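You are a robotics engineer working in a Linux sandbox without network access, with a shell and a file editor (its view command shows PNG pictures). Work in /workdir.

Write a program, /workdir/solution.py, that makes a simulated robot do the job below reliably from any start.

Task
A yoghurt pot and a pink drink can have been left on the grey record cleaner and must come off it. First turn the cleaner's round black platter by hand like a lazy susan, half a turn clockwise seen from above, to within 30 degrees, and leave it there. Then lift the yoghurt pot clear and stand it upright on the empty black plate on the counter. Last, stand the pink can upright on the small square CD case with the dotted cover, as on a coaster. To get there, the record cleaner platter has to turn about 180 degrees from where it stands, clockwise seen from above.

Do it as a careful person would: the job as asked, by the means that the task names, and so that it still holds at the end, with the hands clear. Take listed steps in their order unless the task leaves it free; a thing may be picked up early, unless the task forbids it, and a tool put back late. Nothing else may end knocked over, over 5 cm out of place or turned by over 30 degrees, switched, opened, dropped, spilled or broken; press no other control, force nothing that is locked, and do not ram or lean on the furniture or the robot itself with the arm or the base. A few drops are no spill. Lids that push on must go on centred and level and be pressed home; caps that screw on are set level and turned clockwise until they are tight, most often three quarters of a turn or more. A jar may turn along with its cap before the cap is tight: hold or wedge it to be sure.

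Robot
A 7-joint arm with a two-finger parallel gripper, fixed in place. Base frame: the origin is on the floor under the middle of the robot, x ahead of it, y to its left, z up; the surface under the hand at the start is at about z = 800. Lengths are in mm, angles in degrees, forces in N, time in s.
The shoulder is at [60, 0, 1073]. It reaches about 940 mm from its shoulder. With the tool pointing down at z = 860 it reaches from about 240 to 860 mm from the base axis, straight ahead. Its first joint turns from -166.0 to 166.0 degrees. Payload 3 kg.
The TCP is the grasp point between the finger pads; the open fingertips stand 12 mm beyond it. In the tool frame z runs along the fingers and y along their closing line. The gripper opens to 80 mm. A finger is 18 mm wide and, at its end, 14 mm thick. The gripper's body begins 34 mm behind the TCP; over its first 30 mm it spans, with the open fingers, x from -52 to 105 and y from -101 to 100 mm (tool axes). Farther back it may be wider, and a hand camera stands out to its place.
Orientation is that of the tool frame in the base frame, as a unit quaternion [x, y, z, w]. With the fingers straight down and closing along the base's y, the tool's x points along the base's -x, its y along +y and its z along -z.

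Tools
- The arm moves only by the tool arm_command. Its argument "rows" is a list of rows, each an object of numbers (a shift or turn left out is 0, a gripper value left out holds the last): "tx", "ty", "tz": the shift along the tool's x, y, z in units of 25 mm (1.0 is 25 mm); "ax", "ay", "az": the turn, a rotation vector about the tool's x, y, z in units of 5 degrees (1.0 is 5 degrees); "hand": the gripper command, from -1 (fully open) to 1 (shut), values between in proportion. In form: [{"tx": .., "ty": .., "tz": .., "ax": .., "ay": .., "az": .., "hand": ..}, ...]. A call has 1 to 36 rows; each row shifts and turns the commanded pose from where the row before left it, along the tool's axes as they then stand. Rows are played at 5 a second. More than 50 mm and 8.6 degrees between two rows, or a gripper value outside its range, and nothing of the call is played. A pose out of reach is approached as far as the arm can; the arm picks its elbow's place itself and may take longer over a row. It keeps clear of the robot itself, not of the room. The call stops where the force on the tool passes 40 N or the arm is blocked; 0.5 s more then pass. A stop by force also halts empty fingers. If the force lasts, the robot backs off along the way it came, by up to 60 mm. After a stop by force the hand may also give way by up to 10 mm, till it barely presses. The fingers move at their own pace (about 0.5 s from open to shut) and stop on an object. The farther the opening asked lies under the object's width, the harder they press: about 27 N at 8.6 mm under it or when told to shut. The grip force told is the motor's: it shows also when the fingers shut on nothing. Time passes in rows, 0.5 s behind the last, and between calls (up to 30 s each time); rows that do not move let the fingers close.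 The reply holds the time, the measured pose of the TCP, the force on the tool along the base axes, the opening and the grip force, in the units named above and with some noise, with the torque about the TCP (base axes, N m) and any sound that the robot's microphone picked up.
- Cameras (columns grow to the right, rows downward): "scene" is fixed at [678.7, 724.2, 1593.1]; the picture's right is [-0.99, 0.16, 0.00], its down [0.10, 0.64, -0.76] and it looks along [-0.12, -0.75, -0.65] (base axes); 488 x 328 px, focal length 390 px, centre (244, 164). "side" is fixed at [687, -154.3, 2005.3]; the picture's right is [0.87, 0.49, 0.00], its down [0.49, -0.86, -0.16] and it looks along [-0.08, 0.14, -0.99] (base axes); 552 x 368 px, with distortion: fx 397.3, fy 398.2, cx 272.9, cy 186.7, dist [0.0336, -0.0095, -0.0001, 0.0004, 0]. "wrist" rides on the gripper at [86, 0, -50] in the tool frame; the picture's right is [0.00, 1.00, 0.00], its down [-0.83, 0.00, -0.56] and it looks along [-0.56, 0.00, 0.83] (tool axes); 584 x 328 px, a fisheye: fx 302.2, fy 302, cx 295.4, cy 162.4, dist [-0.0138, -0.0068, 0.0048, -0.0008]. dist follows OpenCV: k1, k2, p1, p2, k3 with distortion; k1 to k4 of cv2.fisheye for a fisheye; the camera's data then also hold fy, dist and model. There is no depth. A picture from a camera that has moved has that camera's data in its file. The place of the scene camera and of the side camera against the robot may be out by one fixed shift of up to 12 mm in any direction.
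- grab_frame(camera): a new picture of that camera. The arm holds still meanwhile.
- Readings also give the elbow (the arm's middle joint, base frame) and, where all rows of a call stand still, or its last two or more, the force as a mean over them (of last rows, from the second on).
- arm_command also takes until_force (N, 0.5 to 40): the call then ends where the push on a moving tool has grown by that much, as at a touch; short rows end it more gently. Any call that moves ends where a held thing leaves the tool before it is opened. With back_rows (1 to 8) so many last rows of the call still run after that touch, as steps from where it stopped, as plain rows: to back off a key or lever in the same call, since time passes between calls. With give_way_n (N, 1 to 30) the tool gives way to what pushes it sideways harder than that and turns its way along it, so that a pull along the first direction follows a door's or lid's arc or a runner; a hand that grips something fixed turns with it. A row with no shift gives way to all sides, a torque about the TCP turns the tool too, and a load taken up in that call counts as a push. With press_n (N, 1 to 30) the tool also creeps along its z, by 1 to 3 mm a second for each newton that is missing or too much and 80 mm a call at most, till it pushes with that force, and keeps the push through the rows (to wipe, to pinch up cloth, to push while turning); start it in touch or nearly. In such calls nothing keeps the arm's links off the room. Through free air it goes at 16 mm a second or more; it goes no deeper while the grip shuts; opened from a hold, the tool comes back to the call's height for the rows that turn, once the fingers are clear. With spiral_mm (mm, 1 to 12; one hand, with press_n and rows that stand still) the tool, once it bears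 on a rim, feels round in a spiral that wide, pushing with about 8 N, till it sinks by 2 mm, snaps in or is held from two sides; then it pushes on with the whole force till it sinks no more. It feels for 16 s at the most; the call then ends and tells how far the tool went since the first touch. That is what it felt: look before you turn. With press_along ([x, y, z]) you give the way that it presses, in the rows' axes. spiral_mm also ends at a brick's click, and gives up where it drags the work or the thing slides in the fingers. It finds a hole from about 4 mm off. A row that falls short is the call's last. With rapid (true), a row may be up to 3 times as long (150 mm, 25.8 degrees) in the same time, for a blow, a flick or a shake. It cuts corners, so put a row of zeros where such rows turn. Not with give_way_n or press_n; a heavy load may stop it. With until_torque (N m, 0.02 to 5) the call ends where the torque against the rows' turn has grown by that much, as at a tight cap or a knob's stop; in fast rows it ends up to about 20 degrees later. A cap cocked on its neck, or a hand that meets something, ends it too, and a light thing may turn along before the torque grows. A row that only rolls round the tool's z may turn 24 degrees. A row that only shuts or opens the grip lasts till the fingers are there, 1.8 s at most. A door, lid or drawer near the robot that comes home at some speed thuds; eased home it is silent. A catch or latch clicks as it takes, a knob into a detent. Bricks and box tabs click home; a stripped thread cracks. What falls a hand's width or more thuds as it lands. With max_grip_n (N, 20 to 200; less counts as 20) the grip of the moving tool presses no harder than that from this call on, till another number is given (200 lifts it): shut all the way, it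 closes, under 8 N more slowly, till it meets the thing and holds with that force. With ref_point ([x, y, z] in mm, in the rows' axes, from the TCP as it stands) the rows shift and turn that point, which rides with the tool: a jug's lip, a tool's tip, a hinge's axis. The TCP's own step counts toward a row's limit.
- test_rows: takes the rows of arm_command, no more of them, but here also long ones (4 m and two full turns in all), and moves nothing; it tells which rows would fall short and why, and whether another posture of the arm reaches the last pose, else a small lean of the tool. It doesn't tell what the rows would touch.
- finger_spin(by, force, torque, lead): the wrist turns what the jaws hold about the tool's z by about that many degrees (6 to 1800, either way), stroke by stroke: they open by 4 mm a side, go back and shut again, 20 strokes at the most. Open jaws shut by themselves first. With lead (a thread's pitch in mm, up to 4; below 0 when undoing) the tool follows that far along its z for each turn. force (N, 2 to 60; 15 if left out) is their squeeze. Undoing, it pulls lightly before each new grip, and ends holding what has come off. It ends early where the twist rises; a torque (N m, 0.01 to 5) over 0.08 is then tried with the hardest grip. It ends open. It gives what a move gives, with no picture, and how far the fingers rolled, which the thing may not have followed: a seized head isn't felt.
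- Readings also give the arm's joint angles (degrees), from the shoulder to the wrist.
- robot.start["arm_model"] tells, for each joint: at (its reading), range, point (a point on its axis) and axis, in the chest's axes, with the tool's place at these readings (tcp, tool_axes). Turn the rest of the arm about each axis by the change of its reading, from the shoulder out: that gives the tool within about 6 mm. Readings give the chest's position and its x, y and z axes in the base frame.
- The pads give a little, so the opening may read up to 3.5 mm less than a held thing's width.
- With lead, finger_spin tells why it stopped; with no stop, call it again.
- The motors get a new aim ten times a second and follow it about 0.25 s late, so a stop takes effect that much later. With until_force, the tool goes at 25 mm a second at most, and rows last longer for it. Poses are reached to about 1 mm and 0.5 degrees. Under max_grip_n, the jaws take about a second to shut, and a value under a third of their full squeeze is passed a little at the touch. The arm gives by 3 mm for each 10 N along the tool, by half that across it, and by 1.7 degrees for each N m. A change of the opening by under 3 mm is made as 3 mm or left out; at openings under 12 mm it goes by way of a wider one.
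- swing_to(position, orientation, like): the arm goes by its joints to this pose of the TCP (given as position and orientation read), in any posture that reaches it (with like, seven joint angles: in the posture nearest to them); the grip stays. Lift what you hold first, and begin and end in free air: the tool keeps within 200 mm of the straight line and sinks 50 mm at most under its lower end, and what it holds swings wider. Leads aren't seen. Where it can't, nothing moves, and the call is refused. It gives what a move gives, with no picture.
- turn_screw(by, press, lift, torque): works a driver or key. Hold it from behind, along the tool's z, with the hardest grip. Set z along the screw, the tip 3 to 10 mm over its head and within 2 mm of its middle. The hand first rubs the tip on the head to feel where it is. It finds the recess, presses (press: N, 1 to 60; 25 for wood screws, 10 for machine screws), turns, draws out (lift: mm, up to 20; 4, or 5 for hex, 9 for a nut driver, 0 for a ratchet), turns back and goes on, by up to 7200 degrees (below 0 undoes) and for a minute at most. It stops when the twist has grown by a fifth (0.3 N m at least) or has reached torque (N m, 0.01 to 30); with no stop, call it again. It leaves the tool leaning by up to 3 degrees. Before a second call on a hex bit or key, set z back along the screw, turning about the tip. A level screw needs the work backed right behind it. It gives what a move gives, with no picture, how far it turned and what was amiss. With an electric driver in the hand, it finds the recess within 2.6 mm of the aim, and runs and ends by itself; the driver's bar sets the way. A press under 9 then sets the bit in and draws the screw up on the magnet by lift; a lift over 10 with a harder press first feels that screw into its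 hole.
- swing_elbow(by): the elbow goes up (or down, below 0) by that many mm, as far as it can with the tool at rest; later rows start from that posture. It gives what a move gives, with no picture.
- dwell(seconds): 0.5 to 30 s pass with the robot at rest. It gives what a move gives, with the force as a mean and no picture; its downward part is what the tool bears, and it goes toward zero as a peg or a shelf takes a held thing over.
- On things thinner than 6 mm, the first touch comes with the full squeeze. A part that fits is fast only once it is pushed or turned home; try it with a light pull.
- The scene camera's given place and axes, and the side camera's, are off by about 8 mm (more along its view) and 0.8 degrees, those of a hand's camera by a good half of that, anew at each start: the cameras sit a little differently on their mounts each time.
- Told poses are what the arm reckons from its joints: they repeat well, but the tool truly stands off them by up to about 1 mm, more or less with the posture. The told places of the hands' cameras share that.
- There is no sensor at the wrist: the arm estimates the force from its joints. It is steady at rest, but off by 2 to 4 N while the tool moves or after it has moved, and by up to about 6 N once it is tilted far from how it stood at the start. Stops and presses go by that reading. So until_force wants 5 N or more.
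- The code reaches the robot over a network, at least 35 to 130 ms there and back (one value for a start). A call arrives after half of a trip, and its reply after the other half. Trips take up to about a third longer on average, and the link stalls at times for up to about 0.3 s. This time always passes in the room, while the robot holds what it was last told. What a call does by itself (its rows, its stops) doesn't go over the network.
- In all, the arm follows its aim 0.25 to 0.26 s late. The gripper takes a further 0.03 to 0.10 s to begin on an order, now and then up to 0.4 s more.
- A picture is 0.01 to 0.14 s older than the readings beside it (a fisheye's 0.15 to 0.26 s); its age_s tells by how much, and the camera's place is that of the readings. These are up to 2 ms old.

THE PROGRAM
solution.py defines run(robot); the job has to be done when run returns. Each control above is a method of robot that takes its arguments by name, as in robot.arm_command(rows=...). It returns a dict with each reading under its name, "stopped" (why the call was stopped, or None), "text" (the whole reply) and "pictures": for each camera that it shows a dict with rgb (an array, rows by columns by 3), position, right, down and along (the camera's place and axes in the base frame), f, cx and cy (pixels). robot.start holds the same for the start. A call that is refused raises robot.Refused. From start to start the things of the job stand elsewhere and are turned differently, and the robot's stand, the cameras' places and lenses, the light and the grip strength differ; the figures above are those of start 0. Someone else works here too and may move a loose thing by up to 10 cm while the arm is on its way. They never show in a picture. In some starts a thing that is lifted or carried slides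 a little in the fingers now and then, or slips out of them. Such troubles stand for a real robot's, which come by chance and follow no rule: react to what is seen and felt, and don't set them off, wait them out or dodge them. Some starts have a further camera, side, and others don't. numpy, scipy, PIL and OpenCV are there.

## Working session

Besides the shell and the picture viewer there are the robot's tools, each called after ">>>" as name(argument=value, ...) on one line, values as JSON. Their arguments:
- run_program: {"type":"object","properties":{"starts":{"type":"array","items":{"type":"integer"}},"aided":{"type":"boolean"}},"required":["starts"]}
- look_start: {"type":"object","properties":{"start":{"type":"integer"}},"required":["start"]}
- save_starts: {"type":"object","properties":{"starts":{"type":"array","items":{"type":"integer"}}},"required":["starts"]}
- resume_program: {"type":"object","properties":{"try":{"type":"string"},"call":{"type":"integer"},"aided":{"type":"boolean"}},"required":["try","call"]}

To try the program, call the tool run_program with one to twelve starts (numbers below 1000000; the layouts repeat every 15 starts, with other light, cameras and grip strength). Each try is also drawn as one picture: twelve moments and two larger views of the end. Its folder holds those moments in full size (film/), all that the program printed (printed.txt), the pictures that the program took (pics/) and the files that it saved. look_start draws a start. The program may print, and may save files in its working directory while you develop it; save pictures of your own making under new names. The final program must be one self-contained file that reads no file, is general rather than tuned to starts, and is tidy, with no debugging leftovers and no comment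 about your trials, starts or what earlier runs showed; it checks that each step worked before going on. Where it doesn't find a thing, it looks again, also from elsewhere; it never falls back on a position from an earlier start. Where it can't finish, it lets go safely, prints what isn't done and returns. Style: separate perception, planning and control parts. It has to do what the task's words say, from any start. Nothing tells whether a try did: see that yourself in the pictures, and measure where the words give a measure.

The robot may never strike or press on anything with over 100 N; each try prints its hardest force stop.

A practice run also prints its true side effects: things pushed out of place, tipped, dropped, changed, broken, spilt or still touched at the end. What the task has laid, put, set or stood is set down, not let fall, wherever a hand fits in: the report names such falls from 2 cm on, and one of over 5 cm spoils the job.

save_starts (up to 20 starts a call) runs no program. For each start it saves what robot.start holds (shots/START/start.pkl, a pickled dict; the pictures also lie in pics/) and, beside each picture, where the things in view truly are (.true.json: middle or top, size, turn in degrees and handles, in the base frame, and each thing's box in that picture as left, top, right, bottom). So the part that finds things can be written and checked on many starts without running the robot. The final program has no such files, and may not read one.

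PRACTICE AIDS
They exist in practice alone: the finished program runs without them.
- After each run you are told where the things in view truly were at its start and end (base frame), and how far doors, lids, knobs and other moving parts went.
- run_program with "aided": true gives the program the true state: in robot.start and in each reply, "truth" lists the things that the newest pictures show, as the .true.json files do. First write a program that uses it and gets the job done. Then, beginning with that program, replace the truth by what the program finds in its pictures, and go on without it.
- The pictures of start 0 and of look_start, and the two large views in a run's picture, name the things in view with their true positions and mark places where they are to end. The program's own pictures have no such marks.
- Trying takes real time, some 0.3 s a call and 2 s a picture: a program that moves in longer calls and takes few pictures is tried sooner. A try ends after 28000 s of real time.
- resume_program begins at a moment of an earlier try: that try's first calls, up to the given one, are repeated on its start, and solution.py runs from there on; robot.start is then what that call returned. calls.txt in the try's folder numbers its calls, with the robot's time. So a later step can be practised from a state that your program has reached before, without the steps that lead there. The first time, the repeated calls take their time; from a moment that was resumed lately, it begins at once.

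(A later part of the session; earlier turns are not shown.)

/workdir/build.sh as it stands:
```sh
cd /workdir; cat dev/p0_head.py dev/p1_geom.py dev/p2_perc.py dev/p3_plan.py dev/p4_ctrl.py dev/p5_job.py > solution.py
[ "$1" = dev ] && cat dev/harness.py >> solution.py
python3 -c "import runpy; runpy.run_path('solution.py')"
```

```bash
cd /workdir && bash build.sh dev && wc -l dev/p*.py dev/harness.py solution.py && cat dev/p0_head.py dev/p1_geom.py
```

```text
    14 dev/p0_head.py
   256 dev/p1_geom.py
   439 dev/p2_perc.py
   162 dev/p3_plan.py
   169 dev/p4_ctrl.py
   294 dev/p5_job.py
    46 dev/harness.py
  1380 solution.py
  2760 total
"""Turn the record cleaner's platter half a turn, then clear the pot and the can off it.

Parts: what is known of the things, geometry, perception, planning, control, the job.
Lengths are in mm, angles in degrees, forces in N; places are in the robot's base frame.
"""
import itertools
from contextlib import contextmanager, suppress
from dataclasses import dataclass, replace

import cv2
import numpy as np
from scipy.optimize import least_squares
from scipy.spatial.transform import Rotation

# ----------------------------------------------------------------------------------------------
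# What is known of the things
# ----------------------------------------------------------------------------------------------

COUNTER_Z = 800.0
DECK_Z = COUNTER_Z + 110.0              # top of the cleaner's housing
PLATTER_Z = COUNTER_Z + 132.0
PLATTER_RADIUS = 140.0
# The housing, from the platter's middle: x toward the wall, y to the left as seen from the front.
DECK_MIDDLE, DECK_HALF = (-18.0, -50.0), (185.0, 220.0)
PLATE_RADIUS, PLATE_RIM_Z, PLATE_WELL_Z = 99.0, COUNTER_Z + 20.0, COUNTER_Z + 6.0
CASE_HALF, CASE_Z = (71.0, 62.5), COUNTER_Z + 10.0


@dataclass(frozen=True)
class Item:
    """An upright round thing that is to be moved."""
    name: str
    radius: float
    height: float
    hold_depth: float       # how far under its top the pads take it
    hold_width: float       # its width there
    squeeze: tuple          # the least force that holds it well and the most that it may be given
    tips: tuple             # leans of the hand that it can be held with, the best first
    goal: str
    play: float             # how far off its goal's middle it still stands wholly on it


POT = Item("yoghurt pot", radius=34.5, height=67.0, hold_depth=17.0, hold_width=62.0,
           squeeze=(10.0, 20.0), tips=(0, -8, -15, -22, 15, 30), goal="black plate", play=35.0)
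CAN = Item("pink can", radius=33.0, height=115.0, hold_depth=21.0, hold_width=66.5,
           squeeze=(18.0, 25.0), tips=(45, 50, 38, 30, 15, 0, -15), goal="CD case", play=30.0)


# ----------------------------------------------------------------------------------------------
# Geometry
# ----------------------------------------------------------------------------------------------

UP = np.array([0.0, 0.0, 1.0])


def toward(angle):
    """Level unit vector(s) at a compass angle."""
    angle = np.radians(angle)
    return np.stack([np.cos(angle), np.sin(angle), np.zeros_like(angle)], axis=-1)


def bearing(vector):
    return float(np.degrees(np.arctan2(vector[1], vector[0])))


def span(vector):
    """Length of a vector as seen from above."""
    return float(np.hypot(vector[0], vector[1]))


def wrap(angle, middle=0.0):
    """The same angle, within half a turn of middle."""
    return (angle - middle + 180.0) % 360.0 - 180.0 + middle


def at_height(point, z):
    return np.array([point[0], point[1], z], float)


def yaw_matrix(angle):
    return np.column_stack([toward(angle), toward(angle + 90.0), UP])


@dataclass(frozen=True)
class Pose:
    """A pose of the TCP: the hand hangs with its camera toward heading and is then leant."""
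    position: np.ndarray
    heading: float
    lean: np.ndarray        # level vector along which the fingers swing out; its length in degrees

    @classmethod
    def from_reading(cls, position, orientation):
        axes = Rotation.from_quat(orientation).as_matrix()
        fingers = axes[:, 2]
        lean = toward(bearing(fingers)) * np.degrees(np.arctan2(span(fingers), -fingers[2]))
        return cls(np.array(position, float), bearing(cls.leaning(lean).T @ axes[:, 0]), lean)

    @staticmethod
    def leaning(lean):
        return Rotation.from_rotvec([lean[1], -lean[0], 0.0], degrees=True).as_matrix()

    @property
    def axes(self):
        hanging = np.column_stack([toward(self.heading), toward(self.heading - 90.0), -UP])
        return self.leaning(self.lean) @ hanging

    def shifted(self, by):
        return replace(self, position=self.position + by)

    def with_height(self, z):
        return replace(self, position=at_height(self.position, z))

    def to_base(self, points):
        return self.position + np.asarray(points) @ self.axes.T


@dataclass(frozen=True)
class Prism:
    """An obstacle that stands up to its top's height: a rectangle grown by a radius."""
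    top: np.ndarray
    radius: float = 0.0
    half: tuple = (0.0, 0.0)
    yaw: float = 0.0

    def distance(self, points):
        local = (points - self.top) @ yaw_matrix(self.yaw)
        over = np.abs(local[..., :2]) - self.half
        aside = np.hypot(*np.moveaxis(np.maximum(over, 0), -1, 0)) - self.radius
        aside += np.minimum(over.max(axis=-1), 0)
        above = local[..., 2]
        outside = np.hypot(np.maximum(aside, 0), np.maximum(above, 0))
        return outside + np.minimum(np.maximum(aside, above), 0)

    def covers(self, point):
        return self.distance(at_height(point, self.top[2] - 1.0)) < 0


def box_points(x, y, z, spacing=15.0):
    """Points all over the faces of a box, given its ranges."""
    ticks = [np.linspace(a, b, int(np.ceil(abs(b - a) / spacing)) + 1) for a, b in (x, y, z)]
    grid = np.stack(np.meshgrid(*ticks), axis=-1).reshape(-1, 3)
    return grid[((grid == grid.min(axis=0)) | (grid == grid.max(axis=0))).any(axis=1)]


FINGERTIP = 12.0            # how far the fingertips stand beyond the TCP
PAD = 3.0                   # and the middle of the pads
OPEN_WIDTH = 80.0
CAMERA_AT, CAMERA_ALONG = np.array([86.0, 0.0, -50.0]), np.array([-0.56, 0.0, 0.83])
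HAND_BODY = np.vstack([
    box_points((-23, 23), (-103, 103), (-70, -34)),
    box_points((-32, 32), (-103, 103), (-105, -70), spacing=22),
    box_points((-52, -24), (-22, 22), (-100, -42)),                 # box on the back of the hand
    box_points((70, 112), (-16, 16), (-85, -40)),                   # camera
    box_points((30, 75), (-8, 8), (-105, -70), spacing=22),         # its bracket
    box_points((-46, 46), (-46, 46), (-175, -105), spacing=24),     # wrist
])


def finger_points(width):
    """Points on the two fingers at this opening, in the tool frame: one array for each."""
    finger = np.vstack([box_points((-9, 9), (0, 14), (-8, FINGERTIP)),
                        box_points((-11, 11), (3, 27), (-34, -20))]) + [0, width / 2, 0]
    return finger, finger * [1, -1, 1]


@dataclass(frozen=True)
class Cleaner:
    """Where the record cleaner stands."""
    pivot: np.ndarray       # middle of the platter's top
    yaw: float              # from its front toward the wall

    def point(self, x, y, z):
        return at_height(self.pivot + yaw_matrix(self.yaw) @ [x, y, 0.0], z)

    def housing(self):
        return Prism(self.point(*DECK_MIDDLE, DECK_Z), half=DECK_HALF, yaw=self.yaw)

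    def platter(self):
        return Prism(self.pivot, PLATTER_RADIUS)

    def obstacles(self):
        """The cleaner and the wall behind it."""
        return [
            self.housing(), self.platter(),
            Prism(self.point(-168, -180, DECK_Z + 7), 10, (0, 60), self.yaw),       # buttons
            Prism(self.point(12, -225, DECK_Z + 52), 14, (102, 0), self.yaw),       # suction arm
            Prism(self.point(-38, -225, DECK_Z + 78), 9),                           # its handle
            Prism(self.point(725, 0, 3000), half=(500, 2000), yaw=self.yaw),        # wall
        ]


def item_points(item, foot):
    """Points on the top and bottom rims of an upright item."""
    rim = foot + toward(np.arange(0.0, 360.0, 15.0)) * item.radius
    return np.vstack([rim, rim + UP * item.height])


def standing(item, foot):
    """An item that stands at foot, as an obstacle."""
    return Prism(foot + UP * item.height, item.radius)


def clearance(points, obstacles):
    """Least distance from the points (last but one axis) to any of the obstacles."""
    return np.min([obstacle.distance(points).min(axis=-1) for obstacle in obstacles], axis=0)


class Reach:
    """The arm as seen from its shoulder: what it reaches, and natural paths between poses."""
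    STRETCH, FOLD = 719.0, 213.0        # shoulder to wrist, with the elbow straight and fully bent
    WRIST_BACK, WRIST_ASIDE = 207.0, 88.0
    ROLL_MIDDLE, ROLL_PLAY = -45.0, 150.0

    def __init__(self, shoulder):
        self.shoulder = np.array(shoulder, float)

    def bearing(self, point):
        return bearing(point - self.shoulder)

    def distance(self, point):
        return span(point - self.shoulder)

    def pose(self, direction, distance, z, roll=0.0, lean_out=0.0, lean_left=0.0):
        """A pose by polar coordinates; at roll 0 the camera is on the robot's side of the hand."""
        position = at_height(self.shoulder + toward(direction) * distance, z)
        lean = toward(direction) * lean_out + toward(direction + 90.0) * lean_left
        return Pose(position, direction + 180.0 - roll, lean)

    def polar(self, pose):
        direction = self.bearing(pose.position)
        roll = wrap(direction + 180.0 - pose.heading, self.ROLL_MIDDLE)
        return np.array([direction, self.distance(pose.position), pose.position[2], roll,
                         pose.lean @ toward(direction), pose.lean @ toward(direction + 90.0)])

    def between(self, start, end, shares):
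        """Poses at these shares of the way from start to end, all kept within reach."""
        first, last = self.polar(start), self.polar(end)
        return [self.drawn_in(self.pose(*(first + (last - first) * share))) for share in shares]

    def stretch(self, pose):
        """The distance from the shoulder to the wrist at this pose."""
        fingers = pose.axes[:, 2]
        out = pose.position - self.WRIST_BACK * fingers - self.shoulder
        along = out @ fingers
        return np.hypot(along, np.linalg.norm(out - along * fingers) - self.WRIST_ASIDE)

    def spare(self, pose):
        """How far the arm is from its limits at this pose; below 0 where it can't get there."""
        if abs(self.polar(pose)[3] - self.ROLL_MIDDLE) > self.ROLL_PLAY:
            return -np.inf
        stretch = self.stretch(pose)
        return min(self.STRETCH - stretch, stretch - self.FOLD)

    def drawn_in(self, pose, spare=5.0):
        """The pose, moved toward the shoulder or away from it as far as the arm needs."""
        outward = toward(self.bearing(pose.position))
        for _ in range(6):
            here = self.stretch(pose)
            wanted = np.clip(here, self.FOLD + spare, self.STRETCH - spare)
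            if abs(wanted - here) < 0.2:
                break
            pose = pose.shifted(outward * (wanted - here))
        return pose

    def tipped(self, point, roll, tip):
        """A hand at point with a level closing line; a tip above 0 lifts its camera's side."""
        heading = self.bearing(point) + 180.0 - roll
        return Pose(np.array(point, float), heading, toward(heading) * tip)
```

```bash
cd /workdir && cat dev/p2_perc.py
```

```text
# ----------------------------------------------------------------------------------------------
# Perception
#
# A picture is rectified onto the level plane in which a feature lies, and a model of the feature
# is slid over it. Pixels are three logarithms: brightness, red over green and blue over green.
# Their differences hardly depend on shade, exposure or colour cast.
# ----------------------------------------------------------------------------------------------

class View:
    """A picture with its camera. hidden lists convex bodies (points) that block the sight."""

    def __init__(self, picture, hidden=()):
        self.rgb = np.asarray(picture["rgb"], np.float32)
        self.told_origin = np.array(picture["position"], float)
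        self.told_axes = np.column_stack([picture[key] for key in ("right", "down", "along")])
        self.focal = np.array([picture["f"], picture.get("fy", picture["f"])])
        self.centre = np.array([picture["cx"], picture["cy"]]) - 0.5
        self.fisheye = picture.get("model") == "fisheye"
        self.dist = np.array(picture.get("dist", np.zeros(5)), float)
        self.hidden = list(hidden)
        self.remount(np.zeros(6))

    def remount(self, error):
        """Allow for the camera's error on its mount: a shift and a turn, in its own axes."""
        self.origin = self.told_origin + self.told_axes @ error[:3]
        self.axes = self.told_axes @ Rotation.from_rotvec(error[3:], degrees=True).as_matrix()
        self.clear = np.zeros(self.rgb.shape[:2], np.float32)
        self.clear[3:-3, 3:-3] = 1.0
        for body in self.hidden:
            self.blank_out(body)
        return self

    def blank_out(self, body):
        """Have the part of the picture that a convex body fills ignored."""
        pixels = self.project(body)
        pixels = np.round(pixels[pixels[:, 0] > -9000]).astype(np.int32)
        if len(pixels):
            hull = cv2.convexHull(pixels)
            cv2.fillConvexPoly(self.clear, hull, 0.0)
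            cv2.polylines(self.clear, [hull], True, 0.0, 9)

    def project(self, points):
        """Pixels of points; far outside the picture for those that the lens can't show."""
        x, y, z = np.moveaxis((points - self.origin) @ self.axes, -1, 0)
        k = self.dist
        aside = np.hypot(x, y) + 1e-9
        angle = np.arctan2(aside, z)
        if self.fisheye:
            gain = angle * np.polyval([k[3], k[2], k[1], k[0], 1.0], angle ** 2) / aside
            u, v = x * gain, y * gain
        else:
            x, y = x / np.maximum(z, aside / 2), y / np.maximum(z, aside / 2)
            square = x * x + y * y
            gain = np.polyval([k[4], k[1], k[0], 1.0], square)
            u = x * gain + 2 * k[2] * x * y + k[3] * (square + 2 * x * x)
            v = y * gain + 2 * k[3] * x * y + k[2] * (square + 2 * y * y)
        shown = angle < (1.5 if self.fisheye else 1.0)
        return np.where(shown[..., None], np.stack([u, v], -1) * self.focal + self.centre, -9999.0)

    def cast(self, points, z):
        """Where the sight lines through points meet the level z."""
        rays = points - self.origin
        return self.origin + rays * ((z - self.origin[2]) / rays[..., 2:])

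    def aim(self, z):
        """The point at level z in the middle of the picture."""
        return self.cast(self.origin + self.axes[:, 2], z)

    def pixel_size(self, point):
        return np.linalg.norm(point - self.origin) / self.focal[0]


class Plane:
    """A view rectified onto a square of a level plane."""

    def __init__(self, view, middle, half, cell):
        ticks = np.arange(-half, half + cell, cell)
        self.cell, self.corner = cell, middle[:2] - half
        self.nadir, self.camera_height = view.origin[:2], view.origin[2] - middle[2]
        grid = np.stack(np.meshgrid(ticks, ticks, [0.0]), axis=-1)[:, :, 0] + middle
        pixels = view.project(grid).astype(np.float32)
        blur = max(0.5, 0.4 * cell / view.pixel_size(middle))
        logs = np.log(cv2.GaussianBlur(view.rgb, (0, 0), blur) + 12.0)
        red, green, blue = np.moveaxis(logs, -1, 0)
        layers = np.dstack([logs.mean(axis=-1), red - green, blue - green, view.clear])
        self.layers = cv2.remap(layers, pixels, None, cv2.INTER_LINEAR)

    def sample(self, places, probes):
        """Pixel values at the probes of a model put at each place (x, y, yaw), and if in sight."""
        spot = ((places[:, :2] - self.corner) / self.cell).astype(np.float32)
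        turn = np.exp(1j * np.radians(places[:, 2:])).astype(np.complex64)
        offsets = turn * ((probes[:, 0] + 1j * probes[:, 1]) / self.cell).astype(np.complex64)
        values = cv2.remap(self.layers, spot[:, :1] + offsets.real, spot[:, 1:] + offsets.imag,
                           cv2.INTER_LINEAR)
        return values[..., :3], values[..., 3] > 0.99


@dataclass(frozen=True)
class Outline:
    """A model that is an edge; evidence rates the steps in pixel values across it, outward."""
    points: np.ndarray
    normals: np.ndarray
    evidence: object
    least_seen: float = 0.4
    widest_gap: float = 12.0

    @classmethod
    def circle(cls, radius, evidence, count=60, **options):
        normals = toward(np.arange(count) * 360.0 / count)[:, :2]
        return cls(normals * radius, normals, evidence, **options)

    @property
    def size(self):
        return np.linalg.norm(self.points, axis=1).max() + self.widest_gap

    def score(self, plane, places, gap):
        gap = min(gap, self.widest_gap)
        inner, inner_seen = plane.sample(places, self.points - self.normals * gap)
        outer, outer_seen = plane.sample(places, self.points + self.normals * gap)
        seen = inner_seen & outer_seen
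        votes = np.tanh(self.evidence(*np.moveaxis(outer - inner, -1, 0))) * seen
        return votes.sum(axis=1) / np.maximum(seen.sum(axis=1), self.least_seen * len(self.points))


@dataclass(frozen=True)
class Pattern:
    """A model that is a set of coloured spots; it scores by correlation."""
    points: np.ndarray
    values: np.ndarray
    least_seen: float = 0.5

    @classmethod
    def of(cls, spots):
        return cls(np.array([point for point, _ in spots], float),
                   np.array([value for _, value in spots], np.float32))

    @property
    def size(self):
        return np.linalg.norm(self.points, axis=1).max()

    def score(self, plane, places, gap):
        found, seen = plane.sample(places, self.points)
        weight = np.array([0.6, 1.0, 1.0], np.float32)
        wanted, seen = self.values * weight, seen.astype(np.float32)
        found = found * weight * seen[..., None]
        count = seen.sum(axis=1) + 1e-6
        found_sum, wanted_sum = np.einsum("npc->nc", found), seen @ wanted
        joint = np.einsum("npc,pc->n", found, wanted) - (found_sum * wanted_sum).sum(1) / count
        found_spread = np.einsum("npc,npc->n", found, found) - (found_sum ** 2).sum(1) / count
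        wanted_spread = seen @ (wanted ** 2).sum(1) - (wanted_sum ** 2).sum(1) / count
        noise = 0.001 * len(wanted)
        correlation = joint / np.sqrt((found_spread + noise) * (wanted_spread + noise))
        return correlation * np.minimum(1.0, count / (self.least_seen * len(wanted)))


class CanTop:
    """A model of the can's top: a metal lid, and a pink shoulder where the lid doesn't hide it."""
    LID, RIM, SHOULDER, DEPTH = 23.5, 27.5, 31.0, 9.0
    SPOKES = toward(np.arange(0.0, 360.0, 7.5))[:, :2]
    size = 55.0

    def score(self, plane, places, gap):
        shrink = plane.camera_height / (plane.camera_height + self.DEPTH)
        drift = (plane.nadir - places[:, :2]) * (1.0 - shrink)
        ring = self.SPOKES * self.SHOULDER * shrink
        lid, lid_seen = plane.sample(places, self.SPOKES * self.LID)
        shoulder, seen = plane.sample(places + np.pad(drift, ((0, 0), (0, 1))), ring)
        seen &= lid_seen & (np.linalg.norm(drift[:, None] + ring, axis=-1) > self.RIM + 1.0)
        _, red, blue = np.moveaxis(shoulder - lid, -1, 0)
        votes = np.tanh((red - 0.03 - 1.2 * abs(blue - 0.07)) / 0.1) * seen
        return votes.sum(axis=1) / np.maximum(seen.sum(axis=1), 0.45 * len(self.SPOKES))


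def best_place(model, plane, places, gap):
    scores = np.concatenate([model.score(plane, places[first:first + 8000], gap)
                             for first in range(0, len(places), 8000)])
    return places[np.argmax(scores)], float(scores.max())


def grid_about(place, half, step, yaws=(0.0,)):
    ticks = np.arange(-(half // step), half // step + 1) * step
    return np.stack(np.meshgrid(ticks, ticks, yaws), axis=-1).reshape(-1, 3) + place


def fit(view, model, near, within, step, yaw_step=0.0):
    """Slide, and with a yaw_step turn, a model about near and at its level, coarse to fine.

    Returns the best position, its yaw and a score of at most 1.
    """
    plane = Plane(view, near, within + model.size, step / 2)
    yaws = np.arange(0.0, 360.0, yaw_step) if yaw_step else (0.0,)
    place, _ = best_place(model, plane, grid_about(at_height(near, 0), within, step, yaws), step)
    pixel = view.pixel_size(at_height(place, near[2]))
    plane = Plane(view, at_height(place, near[2]), model.size + 4 * step, max(0.4, pixel * 0.7))
    while step > 0.3:
        step, yaw_step = step / 2, yaw_step / 2
        yaws = np.unique(np.arange(-2, 3) * yaw_step)
        places = grid_about(place, 2.5 * step, step, yaws)
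        place, _ = best_place(model, plane, places, max(step, 1.3 * pixel))
    score = float(model.score(plane, place[None], max(2.0, 2.2 * pixel))[0])
    return at_height(place, near[2]), place[2], score


PLATTER_RIM = Outline.circle(        # black against grey
    PLATTER_RADIUS, lambda light, red, blue: np.minimum(light / 0.22, 3 - abs(red - blue) / 0.1))
PLATE_RIM = Outline.circle(          # black against wood
    PLATE_RADIUS, lambda light, red, blue: (red - blue) / 0.25 + np.clip(light, -0.1, 0.3))
LID_RING = Outline.circle(           # the white middle of the pot's lid against its purple border
    30.4, lambda light, red, blue: np.min([blue / 0.2, red / 0.08, -light / 0.25], axis=0), 48,
    widest_gap=2.4)


def cover_pattern():
    """The CD case's cover: rows of red, yellow and white dots under a pale title, on orange."""
    colours = {".": (0, 0, 0), "r": (-0.11, 0.06, 0.25), "y": (0.13, -0.23, -0.19),
               "w": (0.34, -0.31, 0.14), "title": (0.12, -0.1, 0.05)}
    spots = [((x, 43), colours["title"]) for x in (-44, -29, 0, 22, 44)]
    spots += [((x, y), colours["."]) for x in (-46, -15, 15, 46) for y in (27, -56)]
    spots += [((x, y), colours["."]) for x in (-61, 61) for y in (12, -15, -42)]
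    for y, row in zip((12, -6, -24, -42), ("rryry", "r.ywr", ".rrr.", "yywrr")):
        for x, dot in zip((-46, -23, 0, 23, 46), row):
            spots += [((x + dx, y + dy), colours[dot]) for dx, dy in ((0, 5), (-5, -3), (5, -3))]
    return Pattern.of(spots)


def deck_pattern():
    """The cleaner's top about the platter: two coloured buttons, a display and a white disc."""
    grey, wood = (0, 0, 0), (0, 0.3, -0.35)
    spots = [((-170, -160), (0.1, -0.3, 0.4)), ((-170, -240), (0, 0.5, 0))] * 2
    spots += [((-124, y), (-0.9, 0, 0.1)) for y in (-185, -215, -245)]
    spots += [((-88, -248), (0.7, 0, -0.05))]
    spots += [((x, y), grey) for x in (-185, -100, 0, 100, 150) for y in (-150, 150) if x or y < 0]
    spots += [((-150, y), grey) for y in (-250, -215, -180, -100, 100)]
    spots += [((x, y), grey) for x in (-95, -30, 50, 140) for y in (-195, -175)]
    spots += [((x, -330), wood) for x in (-150, 0, 120)]
    return Pattern.of(spots)


COVER, DECK = cover_pattern(), deck_pattern()


def silhouette(view, top, profile, evidence, **options):
    """The outline that a round thing shows on the plane of its top; profile: (radius, depth)."""
    circle = toward(np.arange(0.0, 360.0, 4.0))
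    body = np.vstack([top + circle * radius - UP * depth for radius, depth in profile])
    flat = (view.cast(body, top[2]) - top)[:, :2].astype(np.float32)
    hull = cv2.convexHull(flat)[:, 0] @ [1, 1j]
    hull = np.append(hull, hull[0])
    way = np.r_[0.0, np.cumsum(np.abs(np.diff(hull)))]
    points = np.interp(np.linspace(0, way[-1], 120, endpoint=False), way, hull)
    normals = -1j * (np.roll(points, -1) - np.roll(points, 1))
    normals /= np.abs(normals)
    return Outline(np.c_[points.real, points.imag], np.c_[normals.real, normals.imag], evidence,
                   **options)


@dataclass(frozen=True)
class Sighting:
    """Where a thing was seen. A belief of 1 or more means that it is the thing."""
    position: np.ndarray
    belief: float
    yaw: float = 0.0


def sight_pot(view, near, within):
    """The foot of the pot, if it stands upright on near's level."""
    top, _, ring = fit(view, LID_RING, near + UP * POT.height, within, 2.4)
    return Sighting(top - UP * POT.height, ring / 0.6)


def sight_can(view, near, within):
    """The foot of the can, if it stands upright on near's level."""
    top, _, pink = fit(view, CanTop(), near + UP * CAN.height, within, 2.5)
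    outline = silhouette(view, top, ((CanTop.RIM, 0.5), (CAN.radius, 14), (CAN.radius, 106)),
                         lambda light, red, blue: np.hypot(light / 0.6, red / 0.25), widest_gap=2.0)
    top, _, edge = fit(view, outline, top, 7.5, 1.5)
    return Sighting(top - UP * CAN.height, pink * edge / 0.37)


def sight_plate(view, near, within):
    """The middle of the plate's well."""
    rim, _, score = fit(view, PLATE_RIM, at_height(near, PLATE_RIM_Z), within, 8.0)
    return Sighting(at_height(rim, PLATE_WELL_Z), score / 0.6)


def sight_case(view, near, within):
    """The middle of the CD case's cover."""
    middle, yaw, score = fit(view, COVER, at_height(near, CASE_Z), within, 6.0, 10.0)
    return Sighting(middle, score / 0.72, yaw)


def sight_cleaner(view, near, within):
    """The middle of the platter's top, with the yaw of the housing."""
    pivot, _, _ = fit(view, PLATTER_RIM, at_height(near, PLATTER_Z), within, 8.0)
    outline = silhouette(view, pivot, ((PLATTER_RADIUS, 0), (PLATTER_RADIUS, 18)),
                         PLATTER_RIM.evidence)
    pivot, _, rim = fit(view, outline, pivot, 20.0, 4.0)
    plane = Plane(view, at_height(pivot, DECK_Z + 3), DECK.size + 5, 3.0)
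    place, deck = best_place(DECK, plane, grid_about(at_height(pivot, 0), 0, 1, range(360)), 0.0)
    return Sighting(pivot, min(rim / 0.45, deck / 0.6), place[2])


SIGHT_ITEM = {POT: sight_pot, CAN: sight_can}
SIGHT_GOAL = {POT: sight_plate, CAN: sight_case}


def best_sighting(sight, views, near, within):
    """The most believable sighting in these views, or None."""
    sightings = [sight(view, near, within) for view in views]
    return max((s for s in sightings if s.belief >= 1), key=lambda s: s.belief, default=None)


def turn_between(before, after, expected):
    """How far the platter went clockwise, by its riders' offsets from its middle.

    Someone may have moved a rider, so the two are trusted where they agree with each other,
    and otherwise the one that is nearest to the expected turn.
    """
    def turn(old, new):
        return wrap(bearing(old) - bearing(new), expected)

    kept = [item for item in before if item in after
            and abs(span(before[item]) - span(after[item])) < 8]
    if len(kept) == 2:
        together = turn(before[CAN] - before[POT], after[CAN] - after[POT])
        if all(span(yaw_matrix(-together) @ before[item] - after[item]) < 10 for item in kept):
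            return together
    turns = [turn(before[item], after[item]) for item in kept if span(before[item]) > 25]
    return min(turns, key=lambda angle: abs(angle - expected), default=expected)


def match_views(views):
    """Features that two views share: the views' indices and the sight lines in camera axes."""
    level, cell, found = COUNTER_Z + 30.0, 1.3, []
    detector = cv2.SIFT_create(1500, contrastThreshold=0.015, enable_precise_upscale=True)
    for view in views:
        plane = Plane(view, view.aim(level), 520.0, cell)
        grey = np.clip(255 * (np.exp(plane.layers[..., 0]) / 267) ** 0.7, 0, 255).astype(np.uint8)
        mask = cv2.erode((plane.layers[..., 3] > 0.99).astype(np.uint8), np.ones((9, 9)))
        keys, descriptors = detector.detectAndCompute(grey, mask)
        points = [at_height(plane.corner + np.array(key.pt) * cell, level) for key in keys]
        rays = (np.reshape(points, (-1, 3)) - view.origin) @ view.axes
        found.append((rays / np.linalg.norm(rays, axis=1, keepdims=True), descriptors))
    matches = []
    for i, j in itertools.combinations(range(len(views)), 2):
        (rays_i, marks_i), (rays_j, marks_j) = found[i], found[j]
        apart = np.linalg.norm(views[i].origin - views[j].origin)
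        if apart > 40 and min(len(rays_i), len(rays_j)) > 2:
            matches += [(i, j, *rays_i[best.queryIdx], *rays_j[best.trainIdx])
                        for best, second in cv2.BFMatcher().knnMatch(marks_i, marks_j, k=2)
                        if best.distance < 0.75 * second.distance]
    return np.reshape(matches, (-1, 8))


def mount_error(views):
    """The hand camera's error on its mount: the one that makes matching sight lines meet.

    Returns it with the number of matches that agree.
    """
    matches = match_views(views)
    first, second = matches[:, :2].T.astype(int)
    told_origins = np.array([view.told_origin for view in views])
    told_axes = np.array([view.told_axes for view in views])

    def meetings(error):
        origins = told_origins + told_axes @ error[:3]
        axes = told_axes @ Rotation.from_rotvec(error[3:], degrees=True).as_matrix()
        a = np.einsum("nij,nj->ni", axes[first], matches[:, 2:5])
        b = np.einsum("nij,nj->ni", axes[second], matches[:, 5:8])
        across, base = np.cross(a, b), origins[second] - origins[first]
        sine = np.linalg.norm(across, axis=1) + 1e-9
        far_a = (np.cross(base, b) * across).sum(axis=1) / sine ** 2
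        far_b = (np.cross(base, a) * across).sum(axis=1) / sine ** 2
        miss = (base * across).sum(axis=1) / sine / np.hypot(far_a, far_b) * views[0].focal[0]
        return miss, origins[first, 2] + a[:, 2] * far_a, sine

    error = np.zeros(6)
    miss, height, sine = meetings(error)
    sound = (abs(miss) < 15) & (abs(height - DECK_Z) < 170) & (sine > 0.08)
    likely = np.array([20.0, 20.0, 20.0, 2.0, 2.0, 2.0])
    for tolerance in (4.0, 1.0, 0.4):
        error = least_squares(lambda e: np.r_[meetings(e)[0][sound], e / likely], error,
                              loss="cauchy", f_scale=tolerance).x
    return error, int((abs(meetings(error)[0][sound]) < 1.0).sum())


class Scene:
    """Where the things were last seen."""

    def __init__(self):
        self.cleaner = None
        self.feet = {}          # where each item stands
        self.goals = {}         # where each item is to stand

    def obstacles(self, but=()):
        fixed = [Prism(UP * COUNTER_Z, 2000.0)] + (self.cleaner.obstacles() if self.cleaner else [])
        return fixed + [standing(item, foot) for item, foot in self.feet.items() if item not in but]

    def level_at(self, point):
        """The height at which an item would stand at this point."""
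        tops = [self.cleaner.platter(), self.cleaner.housing()]
        tops += [Prism(goal, 70.0) for goal in self.goals.values()]
        return max((top.top[2] for top in tops if top.covers(point)), default=COUNTER_Z)

    def riders(self):
        """The items on the platter, with their offsets from its middle."""
        return {item: foot - self.cleaner.pivot for item, foot in self.feet.items()
                if self.cleaner.platter().covers(foot)}

    def miss(self, item):
        """How far an item stands from the middle of its goal."""
        return span(self.feet[item] - self.goals[item])

    def note_cleaner(self, views, near, within, unless_within=0.0):
        """Update the cleaner's place from these views; tells whether they show it."""
        found = best_sighting(sight_cleaner, views, near, within)
        if found and span(found.position - near) >= unless_within:
            self.cleaner = Cleaner(found.position, found.yaw)
        return bool(found)

    def note_goal(self, item, views, near, within):
        """Update the place of an item's goal from these views; tells whether they show it."""
        found = best_sighting(SIGHT_GOAL[item], views, near, within)
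        if found:
            self.goals[item] = found.position
        return bool(found)

    def note_item(self, item, view, near, within):
        """Update an item's place from a view; tells whether it shows the item standing."""
        for level in dict.fromkeys((near[2], PLATTER_Z, DECK_Z, COUNTER_Z + 5.0)):
            if level > view.origin[2] - item.height - 40.0:
                continue
            found = best_sighting(SIGHT_ITEM[item], [view], at_height(near, level), within)
            if found and abs(self.level_at(found.position) - level) <= 10:
                self.feet[item] = at_height(found.position, self.level_at(found.position))
                return True
        return False
```

```bash
cd /workdir && cat dev/p3_plan.py dev/p4_ctrl.py
```

```text
# ----------------------------------------------------------------------------------------------
# Planning
# ----------------------------------------------------------------------------------------------

CONTACT_RADIUS = 124.0      # where the shut fingertips bear on the platter
STROKE_STEP = 5.0
HEADROOM = CAN.height + 20.0    # the hand goes straight down this far to the platter, and up again
CEILING = 1320.0            # the TCP's greatest height on its ways


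@dataclass(frozen=True)
class Stroke:
    """The poses of one drag of the platter, with the fingertips just on it."""
    poses: list
    turn: float             # clockwise


def contact_pose(reach, cleaner, angle, style):
    """The fingertips on the platter, angle clockwise from the point nearest to the robot."""
    follow, twist, lean_out, lean_back = style
    ahead = reach.bearing(cleaner.pivot)
    outward = ahead + 180.0 - angle
    heading = ahead + 180.0 - follow * angle + twist
    pose = Pose(np.zeros(3), heading, toward(ahead) * lean_out + toward(heading) * lean_back)
    tips = pose.to_base([[x, y, FINGERTIP] for x in (-9, 9) for y in (-12, 12)])
    touching = at_height(tips.mean(axis=0), tips[:, 2].min())
    return pose.shifted(cleaner.pivot + toward(outward) * CONTACT_RADIUS - touching)


def plan_stroke(reach, scene, turn, margin):
    """The best stroke toward a clockwise turn that clears all by margin, or None."""
    cleaner, riding = scene.cleaner, scene.riders()
    riders = [standing(item, scene.feet[item]) for item in riding]
    sense = 1.0 if turn > 0 else -1.0
    angles = sense * np.arange(-100.0, 101.0, 10.0)
    steps_wanted = int(np.ceil(abs(turn) / 10.0))
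    fingers = np.vstack(finger_points(0.0))
    hand = np.vstack([HAND_BODY[HAND_BODY[:, 2] > -130], fingers])
    found = []
    for style in itertools.product((1.0, 0.7), (-20, 0, 20), (0, 10, 18), (0, 12)):
        poses = [contact_pose(reach, cleaner, angle, style) for angle in angles]
        points = np.array([pose.to_base(hand) for pose in poses])
        body = points[:, :-len(fingers)]
        fixed = clearance(body, scene.obstacles(but=riding))
        fixed[[reach.spare(pose) < 15 for pose in poses]] = -np.inf
        ends = [reach.spare(pose.shifted(UP * HEADROOM)) > 3 for pose in poses]
        for first in np.flatnonzero(ends):
            gap, last, gap_so_far = 0.0, first, np.inf
            for index in range(first, min(len(angles), first + steps_wanted + 1)):
                undo = yaw_matrix(angles[index] - angles[first])
                among_riders = (points[index] - cleaner.pivot) @ undo.T + cleaner.pivot
                here = min(fixed[index], clearance(among_riders, riders) if riders else np.inf)
                if here < margin:
                    break
                gap_so_far = min(gap_so_far, here)
                if ends[index]:
                    gap, last = gap_so_far, index
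            if last > first:
                extent = min(10.0 * (last - first), abs(turn))
                merit = extent + 2 * min(gap, 30.0) - 0.1 * np.abs(style[1:]).sum()
                found.append((merit, style, angles[first], extent))
    if not found:
        return None
    _, style, begin, extent = max(found)
    path = begin + sense * extent * np.r_[0.0, eased(int(extent / STROKE_STEP) + 5)]
    return Stroke([contact_pose(reach, cleaner, angle, style) for angle in path], sense * extent)


def eased(count):
    """Shares of a way for count steps that begin and end slowly."""
    ramp = np.arange(count) + 0.5
    pace = np.minimum(np.minimum(ramp, ramp[::-1]), 3.0)
    return np.cumsum(pace) / pace.sum()


def viewpoint(reach, target, roll, tip, distance):
    """A pose whose camera looks at target from that distance, drawn in as far as reach demands."""
    pose = reach.tipped(target, roll, tip)
    return reach.drawn_in(pose.shifted(-pose.axes @ (CAMERA_AT + CAMERA_ALONG * distance)), 25.0)


@dataclass(frozen=True)
class Hold:
    """How an upright item sits in the hand."""
    item: Item
    tip: float

    def pose(self, reach, foot, roll):
        """The hand's pose with the item's foot at foot."""
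        pose = reach.tipped(foot + UP * (self.item.height - self.item.hold_depth), roll, self.tip)
        return pose.shifted(-pose.axes[:, 2] * PAD)

    def foot(self, pose):
        return pose.to_base([0, 0, PAD]) - UP * (self.item.height - self.item.hold_depth)


ROLLS = np.arange(-195.0, 106.0, 15.0)
APPROACH = 55.0             # the last part of the way to an item, along the fingers


def rate_station(reach, pose, obstacles):
    """How good a pose is for taking or leaving an item; -inf where it is unsafe or too far."""
    spare = reach.spare(pose)
    if spare < 8:
        return -np.inf
    hand = pose.to_base(np.vstack([HAND_BODY, *finger_points(OPEN_WIDTH)]))
    way = np.vstack([hand - pose.axes[:, 2] * back for back in (0, APPROACH / 2, APPROACH)])
    gap = clearance(way, obstacles)
    return 2 * min(gap, 22.0) + 0.5 * min(spare, 40.0) if gap > 3 else -np.inf


def plan_set_down(reach, hold, goal, obstacles, roll_now):
    """The best (merit, pose) for standing the held item on goal, or as near as reach allows."""
    inward = -toward(reach.bearing(goal))
    for short in (0.0, 5.0, 10.0, 16.0, 22.0, 28.0):
        poses = [hold.pose(reach, goal + inward * short, roll) for roll in ROLLS]
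        merits = [rate_station(reach, pose, obstacles) - 0.05 * abs(roll - roll_now) - 2 * short
                  for pose, roll in zip(poses, ROLLS)]
        if np.isfinite(max(merits)):
            return max(merits), poses[int(np.argmax(merits))]
    return -np.inf, None


def plan_grasp(reach, item, foot, goal, obstacles):
    """The best (Hold, roll) that takes the item at foot and can bring it to goal, or None."""
    found = []
    for rank, tip in enumerate(item.tips):
        hold = Hold(item, tip)
        natural_roll = -180.0 if tip > 0 else 0.0
        onward, _ = plan_set_down(reach, hold, goal, obstacles, natural_roll)
        for roll in ROLLS:
            merit = rate_station(reach, hold.pose(reach, foot, roll), obstacles) + onward
            if np.isfinite(merit):
                found.append((merit - 3 * rank - 0.1 * abs(roll - natural_roll), hold, roll))
    return max(found, key=lambda entry: entry[0])[1:] if found else None


def plan_travel(reach, start, end, obstacles, hold, margin=25.0):
    """Waypoints up, across and down to end, or to the nearest clear pose over it; or None.

    Things on the counter that aren't known are taken to be as tall as the cleaner's housing.
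    """
    obstacles = obstacles + [Prism(UP * DECK_Z, 2000.0)]
    hand = np.vstack([HAND_BODY, *finger_points(OPEN_WIDTH)])

    def clear(poses):
        points = [pose.to_base(hand) for pose in poses]
        points += [item_points(hold.item, hold.foot(pose)) for pose in poses if hold]
        return clearance(np.vstack(points), obstacles) >= margin

    def raised(pose, z):
        return pose.with_height(max(z, pose.position[2]))

    heights = np.arange(min(start.position[2], end.position[2]), CEILING, 12.0)
    end = next((raised(end, z) for z in heights if clear([reach.drawn_in(raised(end, z))])), None)
    for z in heights if end else ():
        first, last = raised(start, z), raised(end, z)
        if clear(reach.between(first, last, np.linspace(0, 1, 25))):
            return first, last, end
    return None


# ----------------------------------------------------------------------------------------------
# Control
# ----------------------------------------------------------------------------------------------

class Setback(Exception):
    """A step did not go as planned."""


class Arm:
    """Moves the hand along poses and keeps the newest readings."""
    ROWS_PER_CALL = 36

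    def __init__(self, robot):
        self.robot = robot
        self.reading = robot.start
        shoulder = np.add(robot.start["chest position"], robot.start["arm_model"]["point"][1])
        self.reach = Reach(shoulder)
        self.opening = OPEN_WIDTH       # what the fingers were last asked for

    @property
    def pose(self):
        return Pose.from_reading(self.reading["position"], self.reading["orientation"])

    @property
    def roll(self):
        return self.reach.polar(self.pose)[3]

    @property
    def width(self):
        return self.reading["grip_width"]

    @property
    def holding(self):
        """Whether something keeps the fingers apart."""
        return self.width > self.opening + 0.8 and self.reading["grip_force"] > 3

    def call(self, control, **arguments):
        try:
            self.reading = control(**arguments)
        except self.robot.Refused as refusal:
            raise Setback(f"the robot refused ({refusal})") from refusal
        return self.reading["stopped"]

    def rows(self, poses):
        rows, last = [], self.pose
        for pose in poses:
            shift = (pose.position - last.position) @ last.axes / 25.0
            turn = Rotation.from_matrix(last.axes.T @ pose.axes).as_rotvec(degrees=True) / 5.0
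            values = [*shift.tolist(), *turn.tolist(), 1.0 - 2.0 * self.opening / OPEN_WIDTH]
            rows.append(dict(zip(("tx", "ty", "tz", "ax", "ay", "az", "hand"), values)))
            last = pose
        return rows

    def play(self, poses, **options):
        """Run through the poses, one a row; returns why the arm stopped early, or None."""
        rows = self.rows(poses)
        for first in range(0, len(rows), self.ROWS_PER_CALL):
            last = min(first + self.ROWS_PER_CALL, len(rows))
            stopped = self.call(self.robot.arm_command, rows=rows[first:last], **options)
            if stopped:
                return stopped
            if np.linalg.norm(self.pose.position - poses[last - 1].position) > 15:
                return "it fell short"
        return None

    def path(self, start, end, step, turn):
        """Poses from start to end, at most step and turn apart."""
        probes = self.reach.between(start, end, np.linspace(0, 1, 9))
        rate = max(max(np.linalg.norm(b.position - a.position) / step,
                       np.degrees(Rotation.from_matrix(a.axes.T @ b.axes).magnitude()) / turn)
                   for a, b in zip(probes, probes[1:]))
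        if rate < 0.005:
            return probes[-1:]
        return self.reach.between(start, end, eased(int(np.ceil(rate * 8)) + 3))

    def move(self, *waypoints, step=42.0, turn=7.5, precision=3.0):
        """Go through free air by way of these poses, and come to rest."""
        for _ in range(2):
            poses = []
            for first, last in zip((self.pose,) + waypoints, waypoints):
                poses += self.path(first, last, step, turn)
            end = poses[-1]
            stopped = self.play(poses + [end])
            if stopped:
                raise Setback(f"the arm was stopped ({stopped})")
            if np.linalg.norm(self.pose.position - end.position) < precision:
                return
            waypoints = (end,)

    def feel(self, end, step=2.0, force=6.0):
        """Creep straight toward a pose; tells whether the hand touched something on the way."""
        start = self.pose.position
        count = max(1, int(np.ceil(np.linalg.norm(end.position - start) / step)))
        way = [replace(end, position=start + (end.position - start) * share)
               for share in np.arange(1, count + 1) / count]
        stopped = self.play(way, until_force=force)
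        if stopped and "as much as was asked" not in stopped:
            raise Setback(f"the arm was stopped ({stopped})")
        return bool(stopped)

    def touch_down(self, end, expected_z):
        """Sink toward a pose till something bears; a touch well above expected_z is tried twice."""
        touched_at = np.inf
        while self.feel(end):
            z = self.pose.position[2]
            if z < expected_z + 2.0 or z > touched_at - 1.0:
                return True
            touched_at = z
        return False

    def set_fingers(self, opening, most=20.0):
        self.opening = opening
        self.call(self.robot.arm_command, rows=self.rows([self.pose] * 4), max_grip_n=most)

    def grasp(self, item):
        """Close on an item no harder than needed; tells whether the fingers have it."""
        enough, most = item.squeeze
        for under in (3.5, 6.5, 9.5):
            self.set_fingers(item.hold_width - under, most)
            if self.reading["grip_force"] >= enough:
                break
        return self.holding and abs(self.width - item.hold_width) < 4.5

    def right_elbow(self):
        """Bring the elbow back over the arm where it has swung far out to one side."""
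        left = toward(self.reach.bearing(self.pose.position) + 90.0)
        if abs((self.reading["elbow"] - self.reach.shoulder) @ left) > 130:
            with suppress(Setback):
                self.call(self.robot.swing_elbow, by=200.0)


class Eyes:
    """Takes pictures, and allows for the hand camera's error on its mount."""

    def __init__(self, robot, arm):
        self.robot, self.arm = robot, arm
        self.mount_error = np.zeros(6)
        self.fixed_cameras = [name for name in robot.start["pictures"] if name != "wrist"]

    def hand_view(self, picture, hold=None):
        pose = self.arm.pose
        hidden = [pose.to_base(finger) for finger in finger_points(self.arm.width)]
        if hold:
            hidden.append(item_points(hold.item, hold.foot(pose)))
        return View(picture, hidden).remount(self.mount_error)

    def at_start(self):
        pictures = self.robot.start["pictures"]
        return [self.hand_view(pictures["wrist"])] + [View(pictures[c]) for c in self.fixed_cameras]

    def look(self, hold=None):
        return self.hand_view(self.robot.grab_frame(camera="wrist")["pictures"]["wrist"], hold)

    def from_afar(self):
        """New views of the fixed cameras, one by one; they place things only roughly."""
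        for name in self.fixed_cameras:
            yield View(self.robot.grab_frame(camera=name)["pictures"][name])

    def calibrate(self, views):
        """Find the mount's error from these views and correct them; tells whether that worked."""
        error, agreeing = mount_error(views)
        if agreeing < 60:
            return False
        self.mount_error = error
        for view in views:
            view.remount(error)
        return True
```

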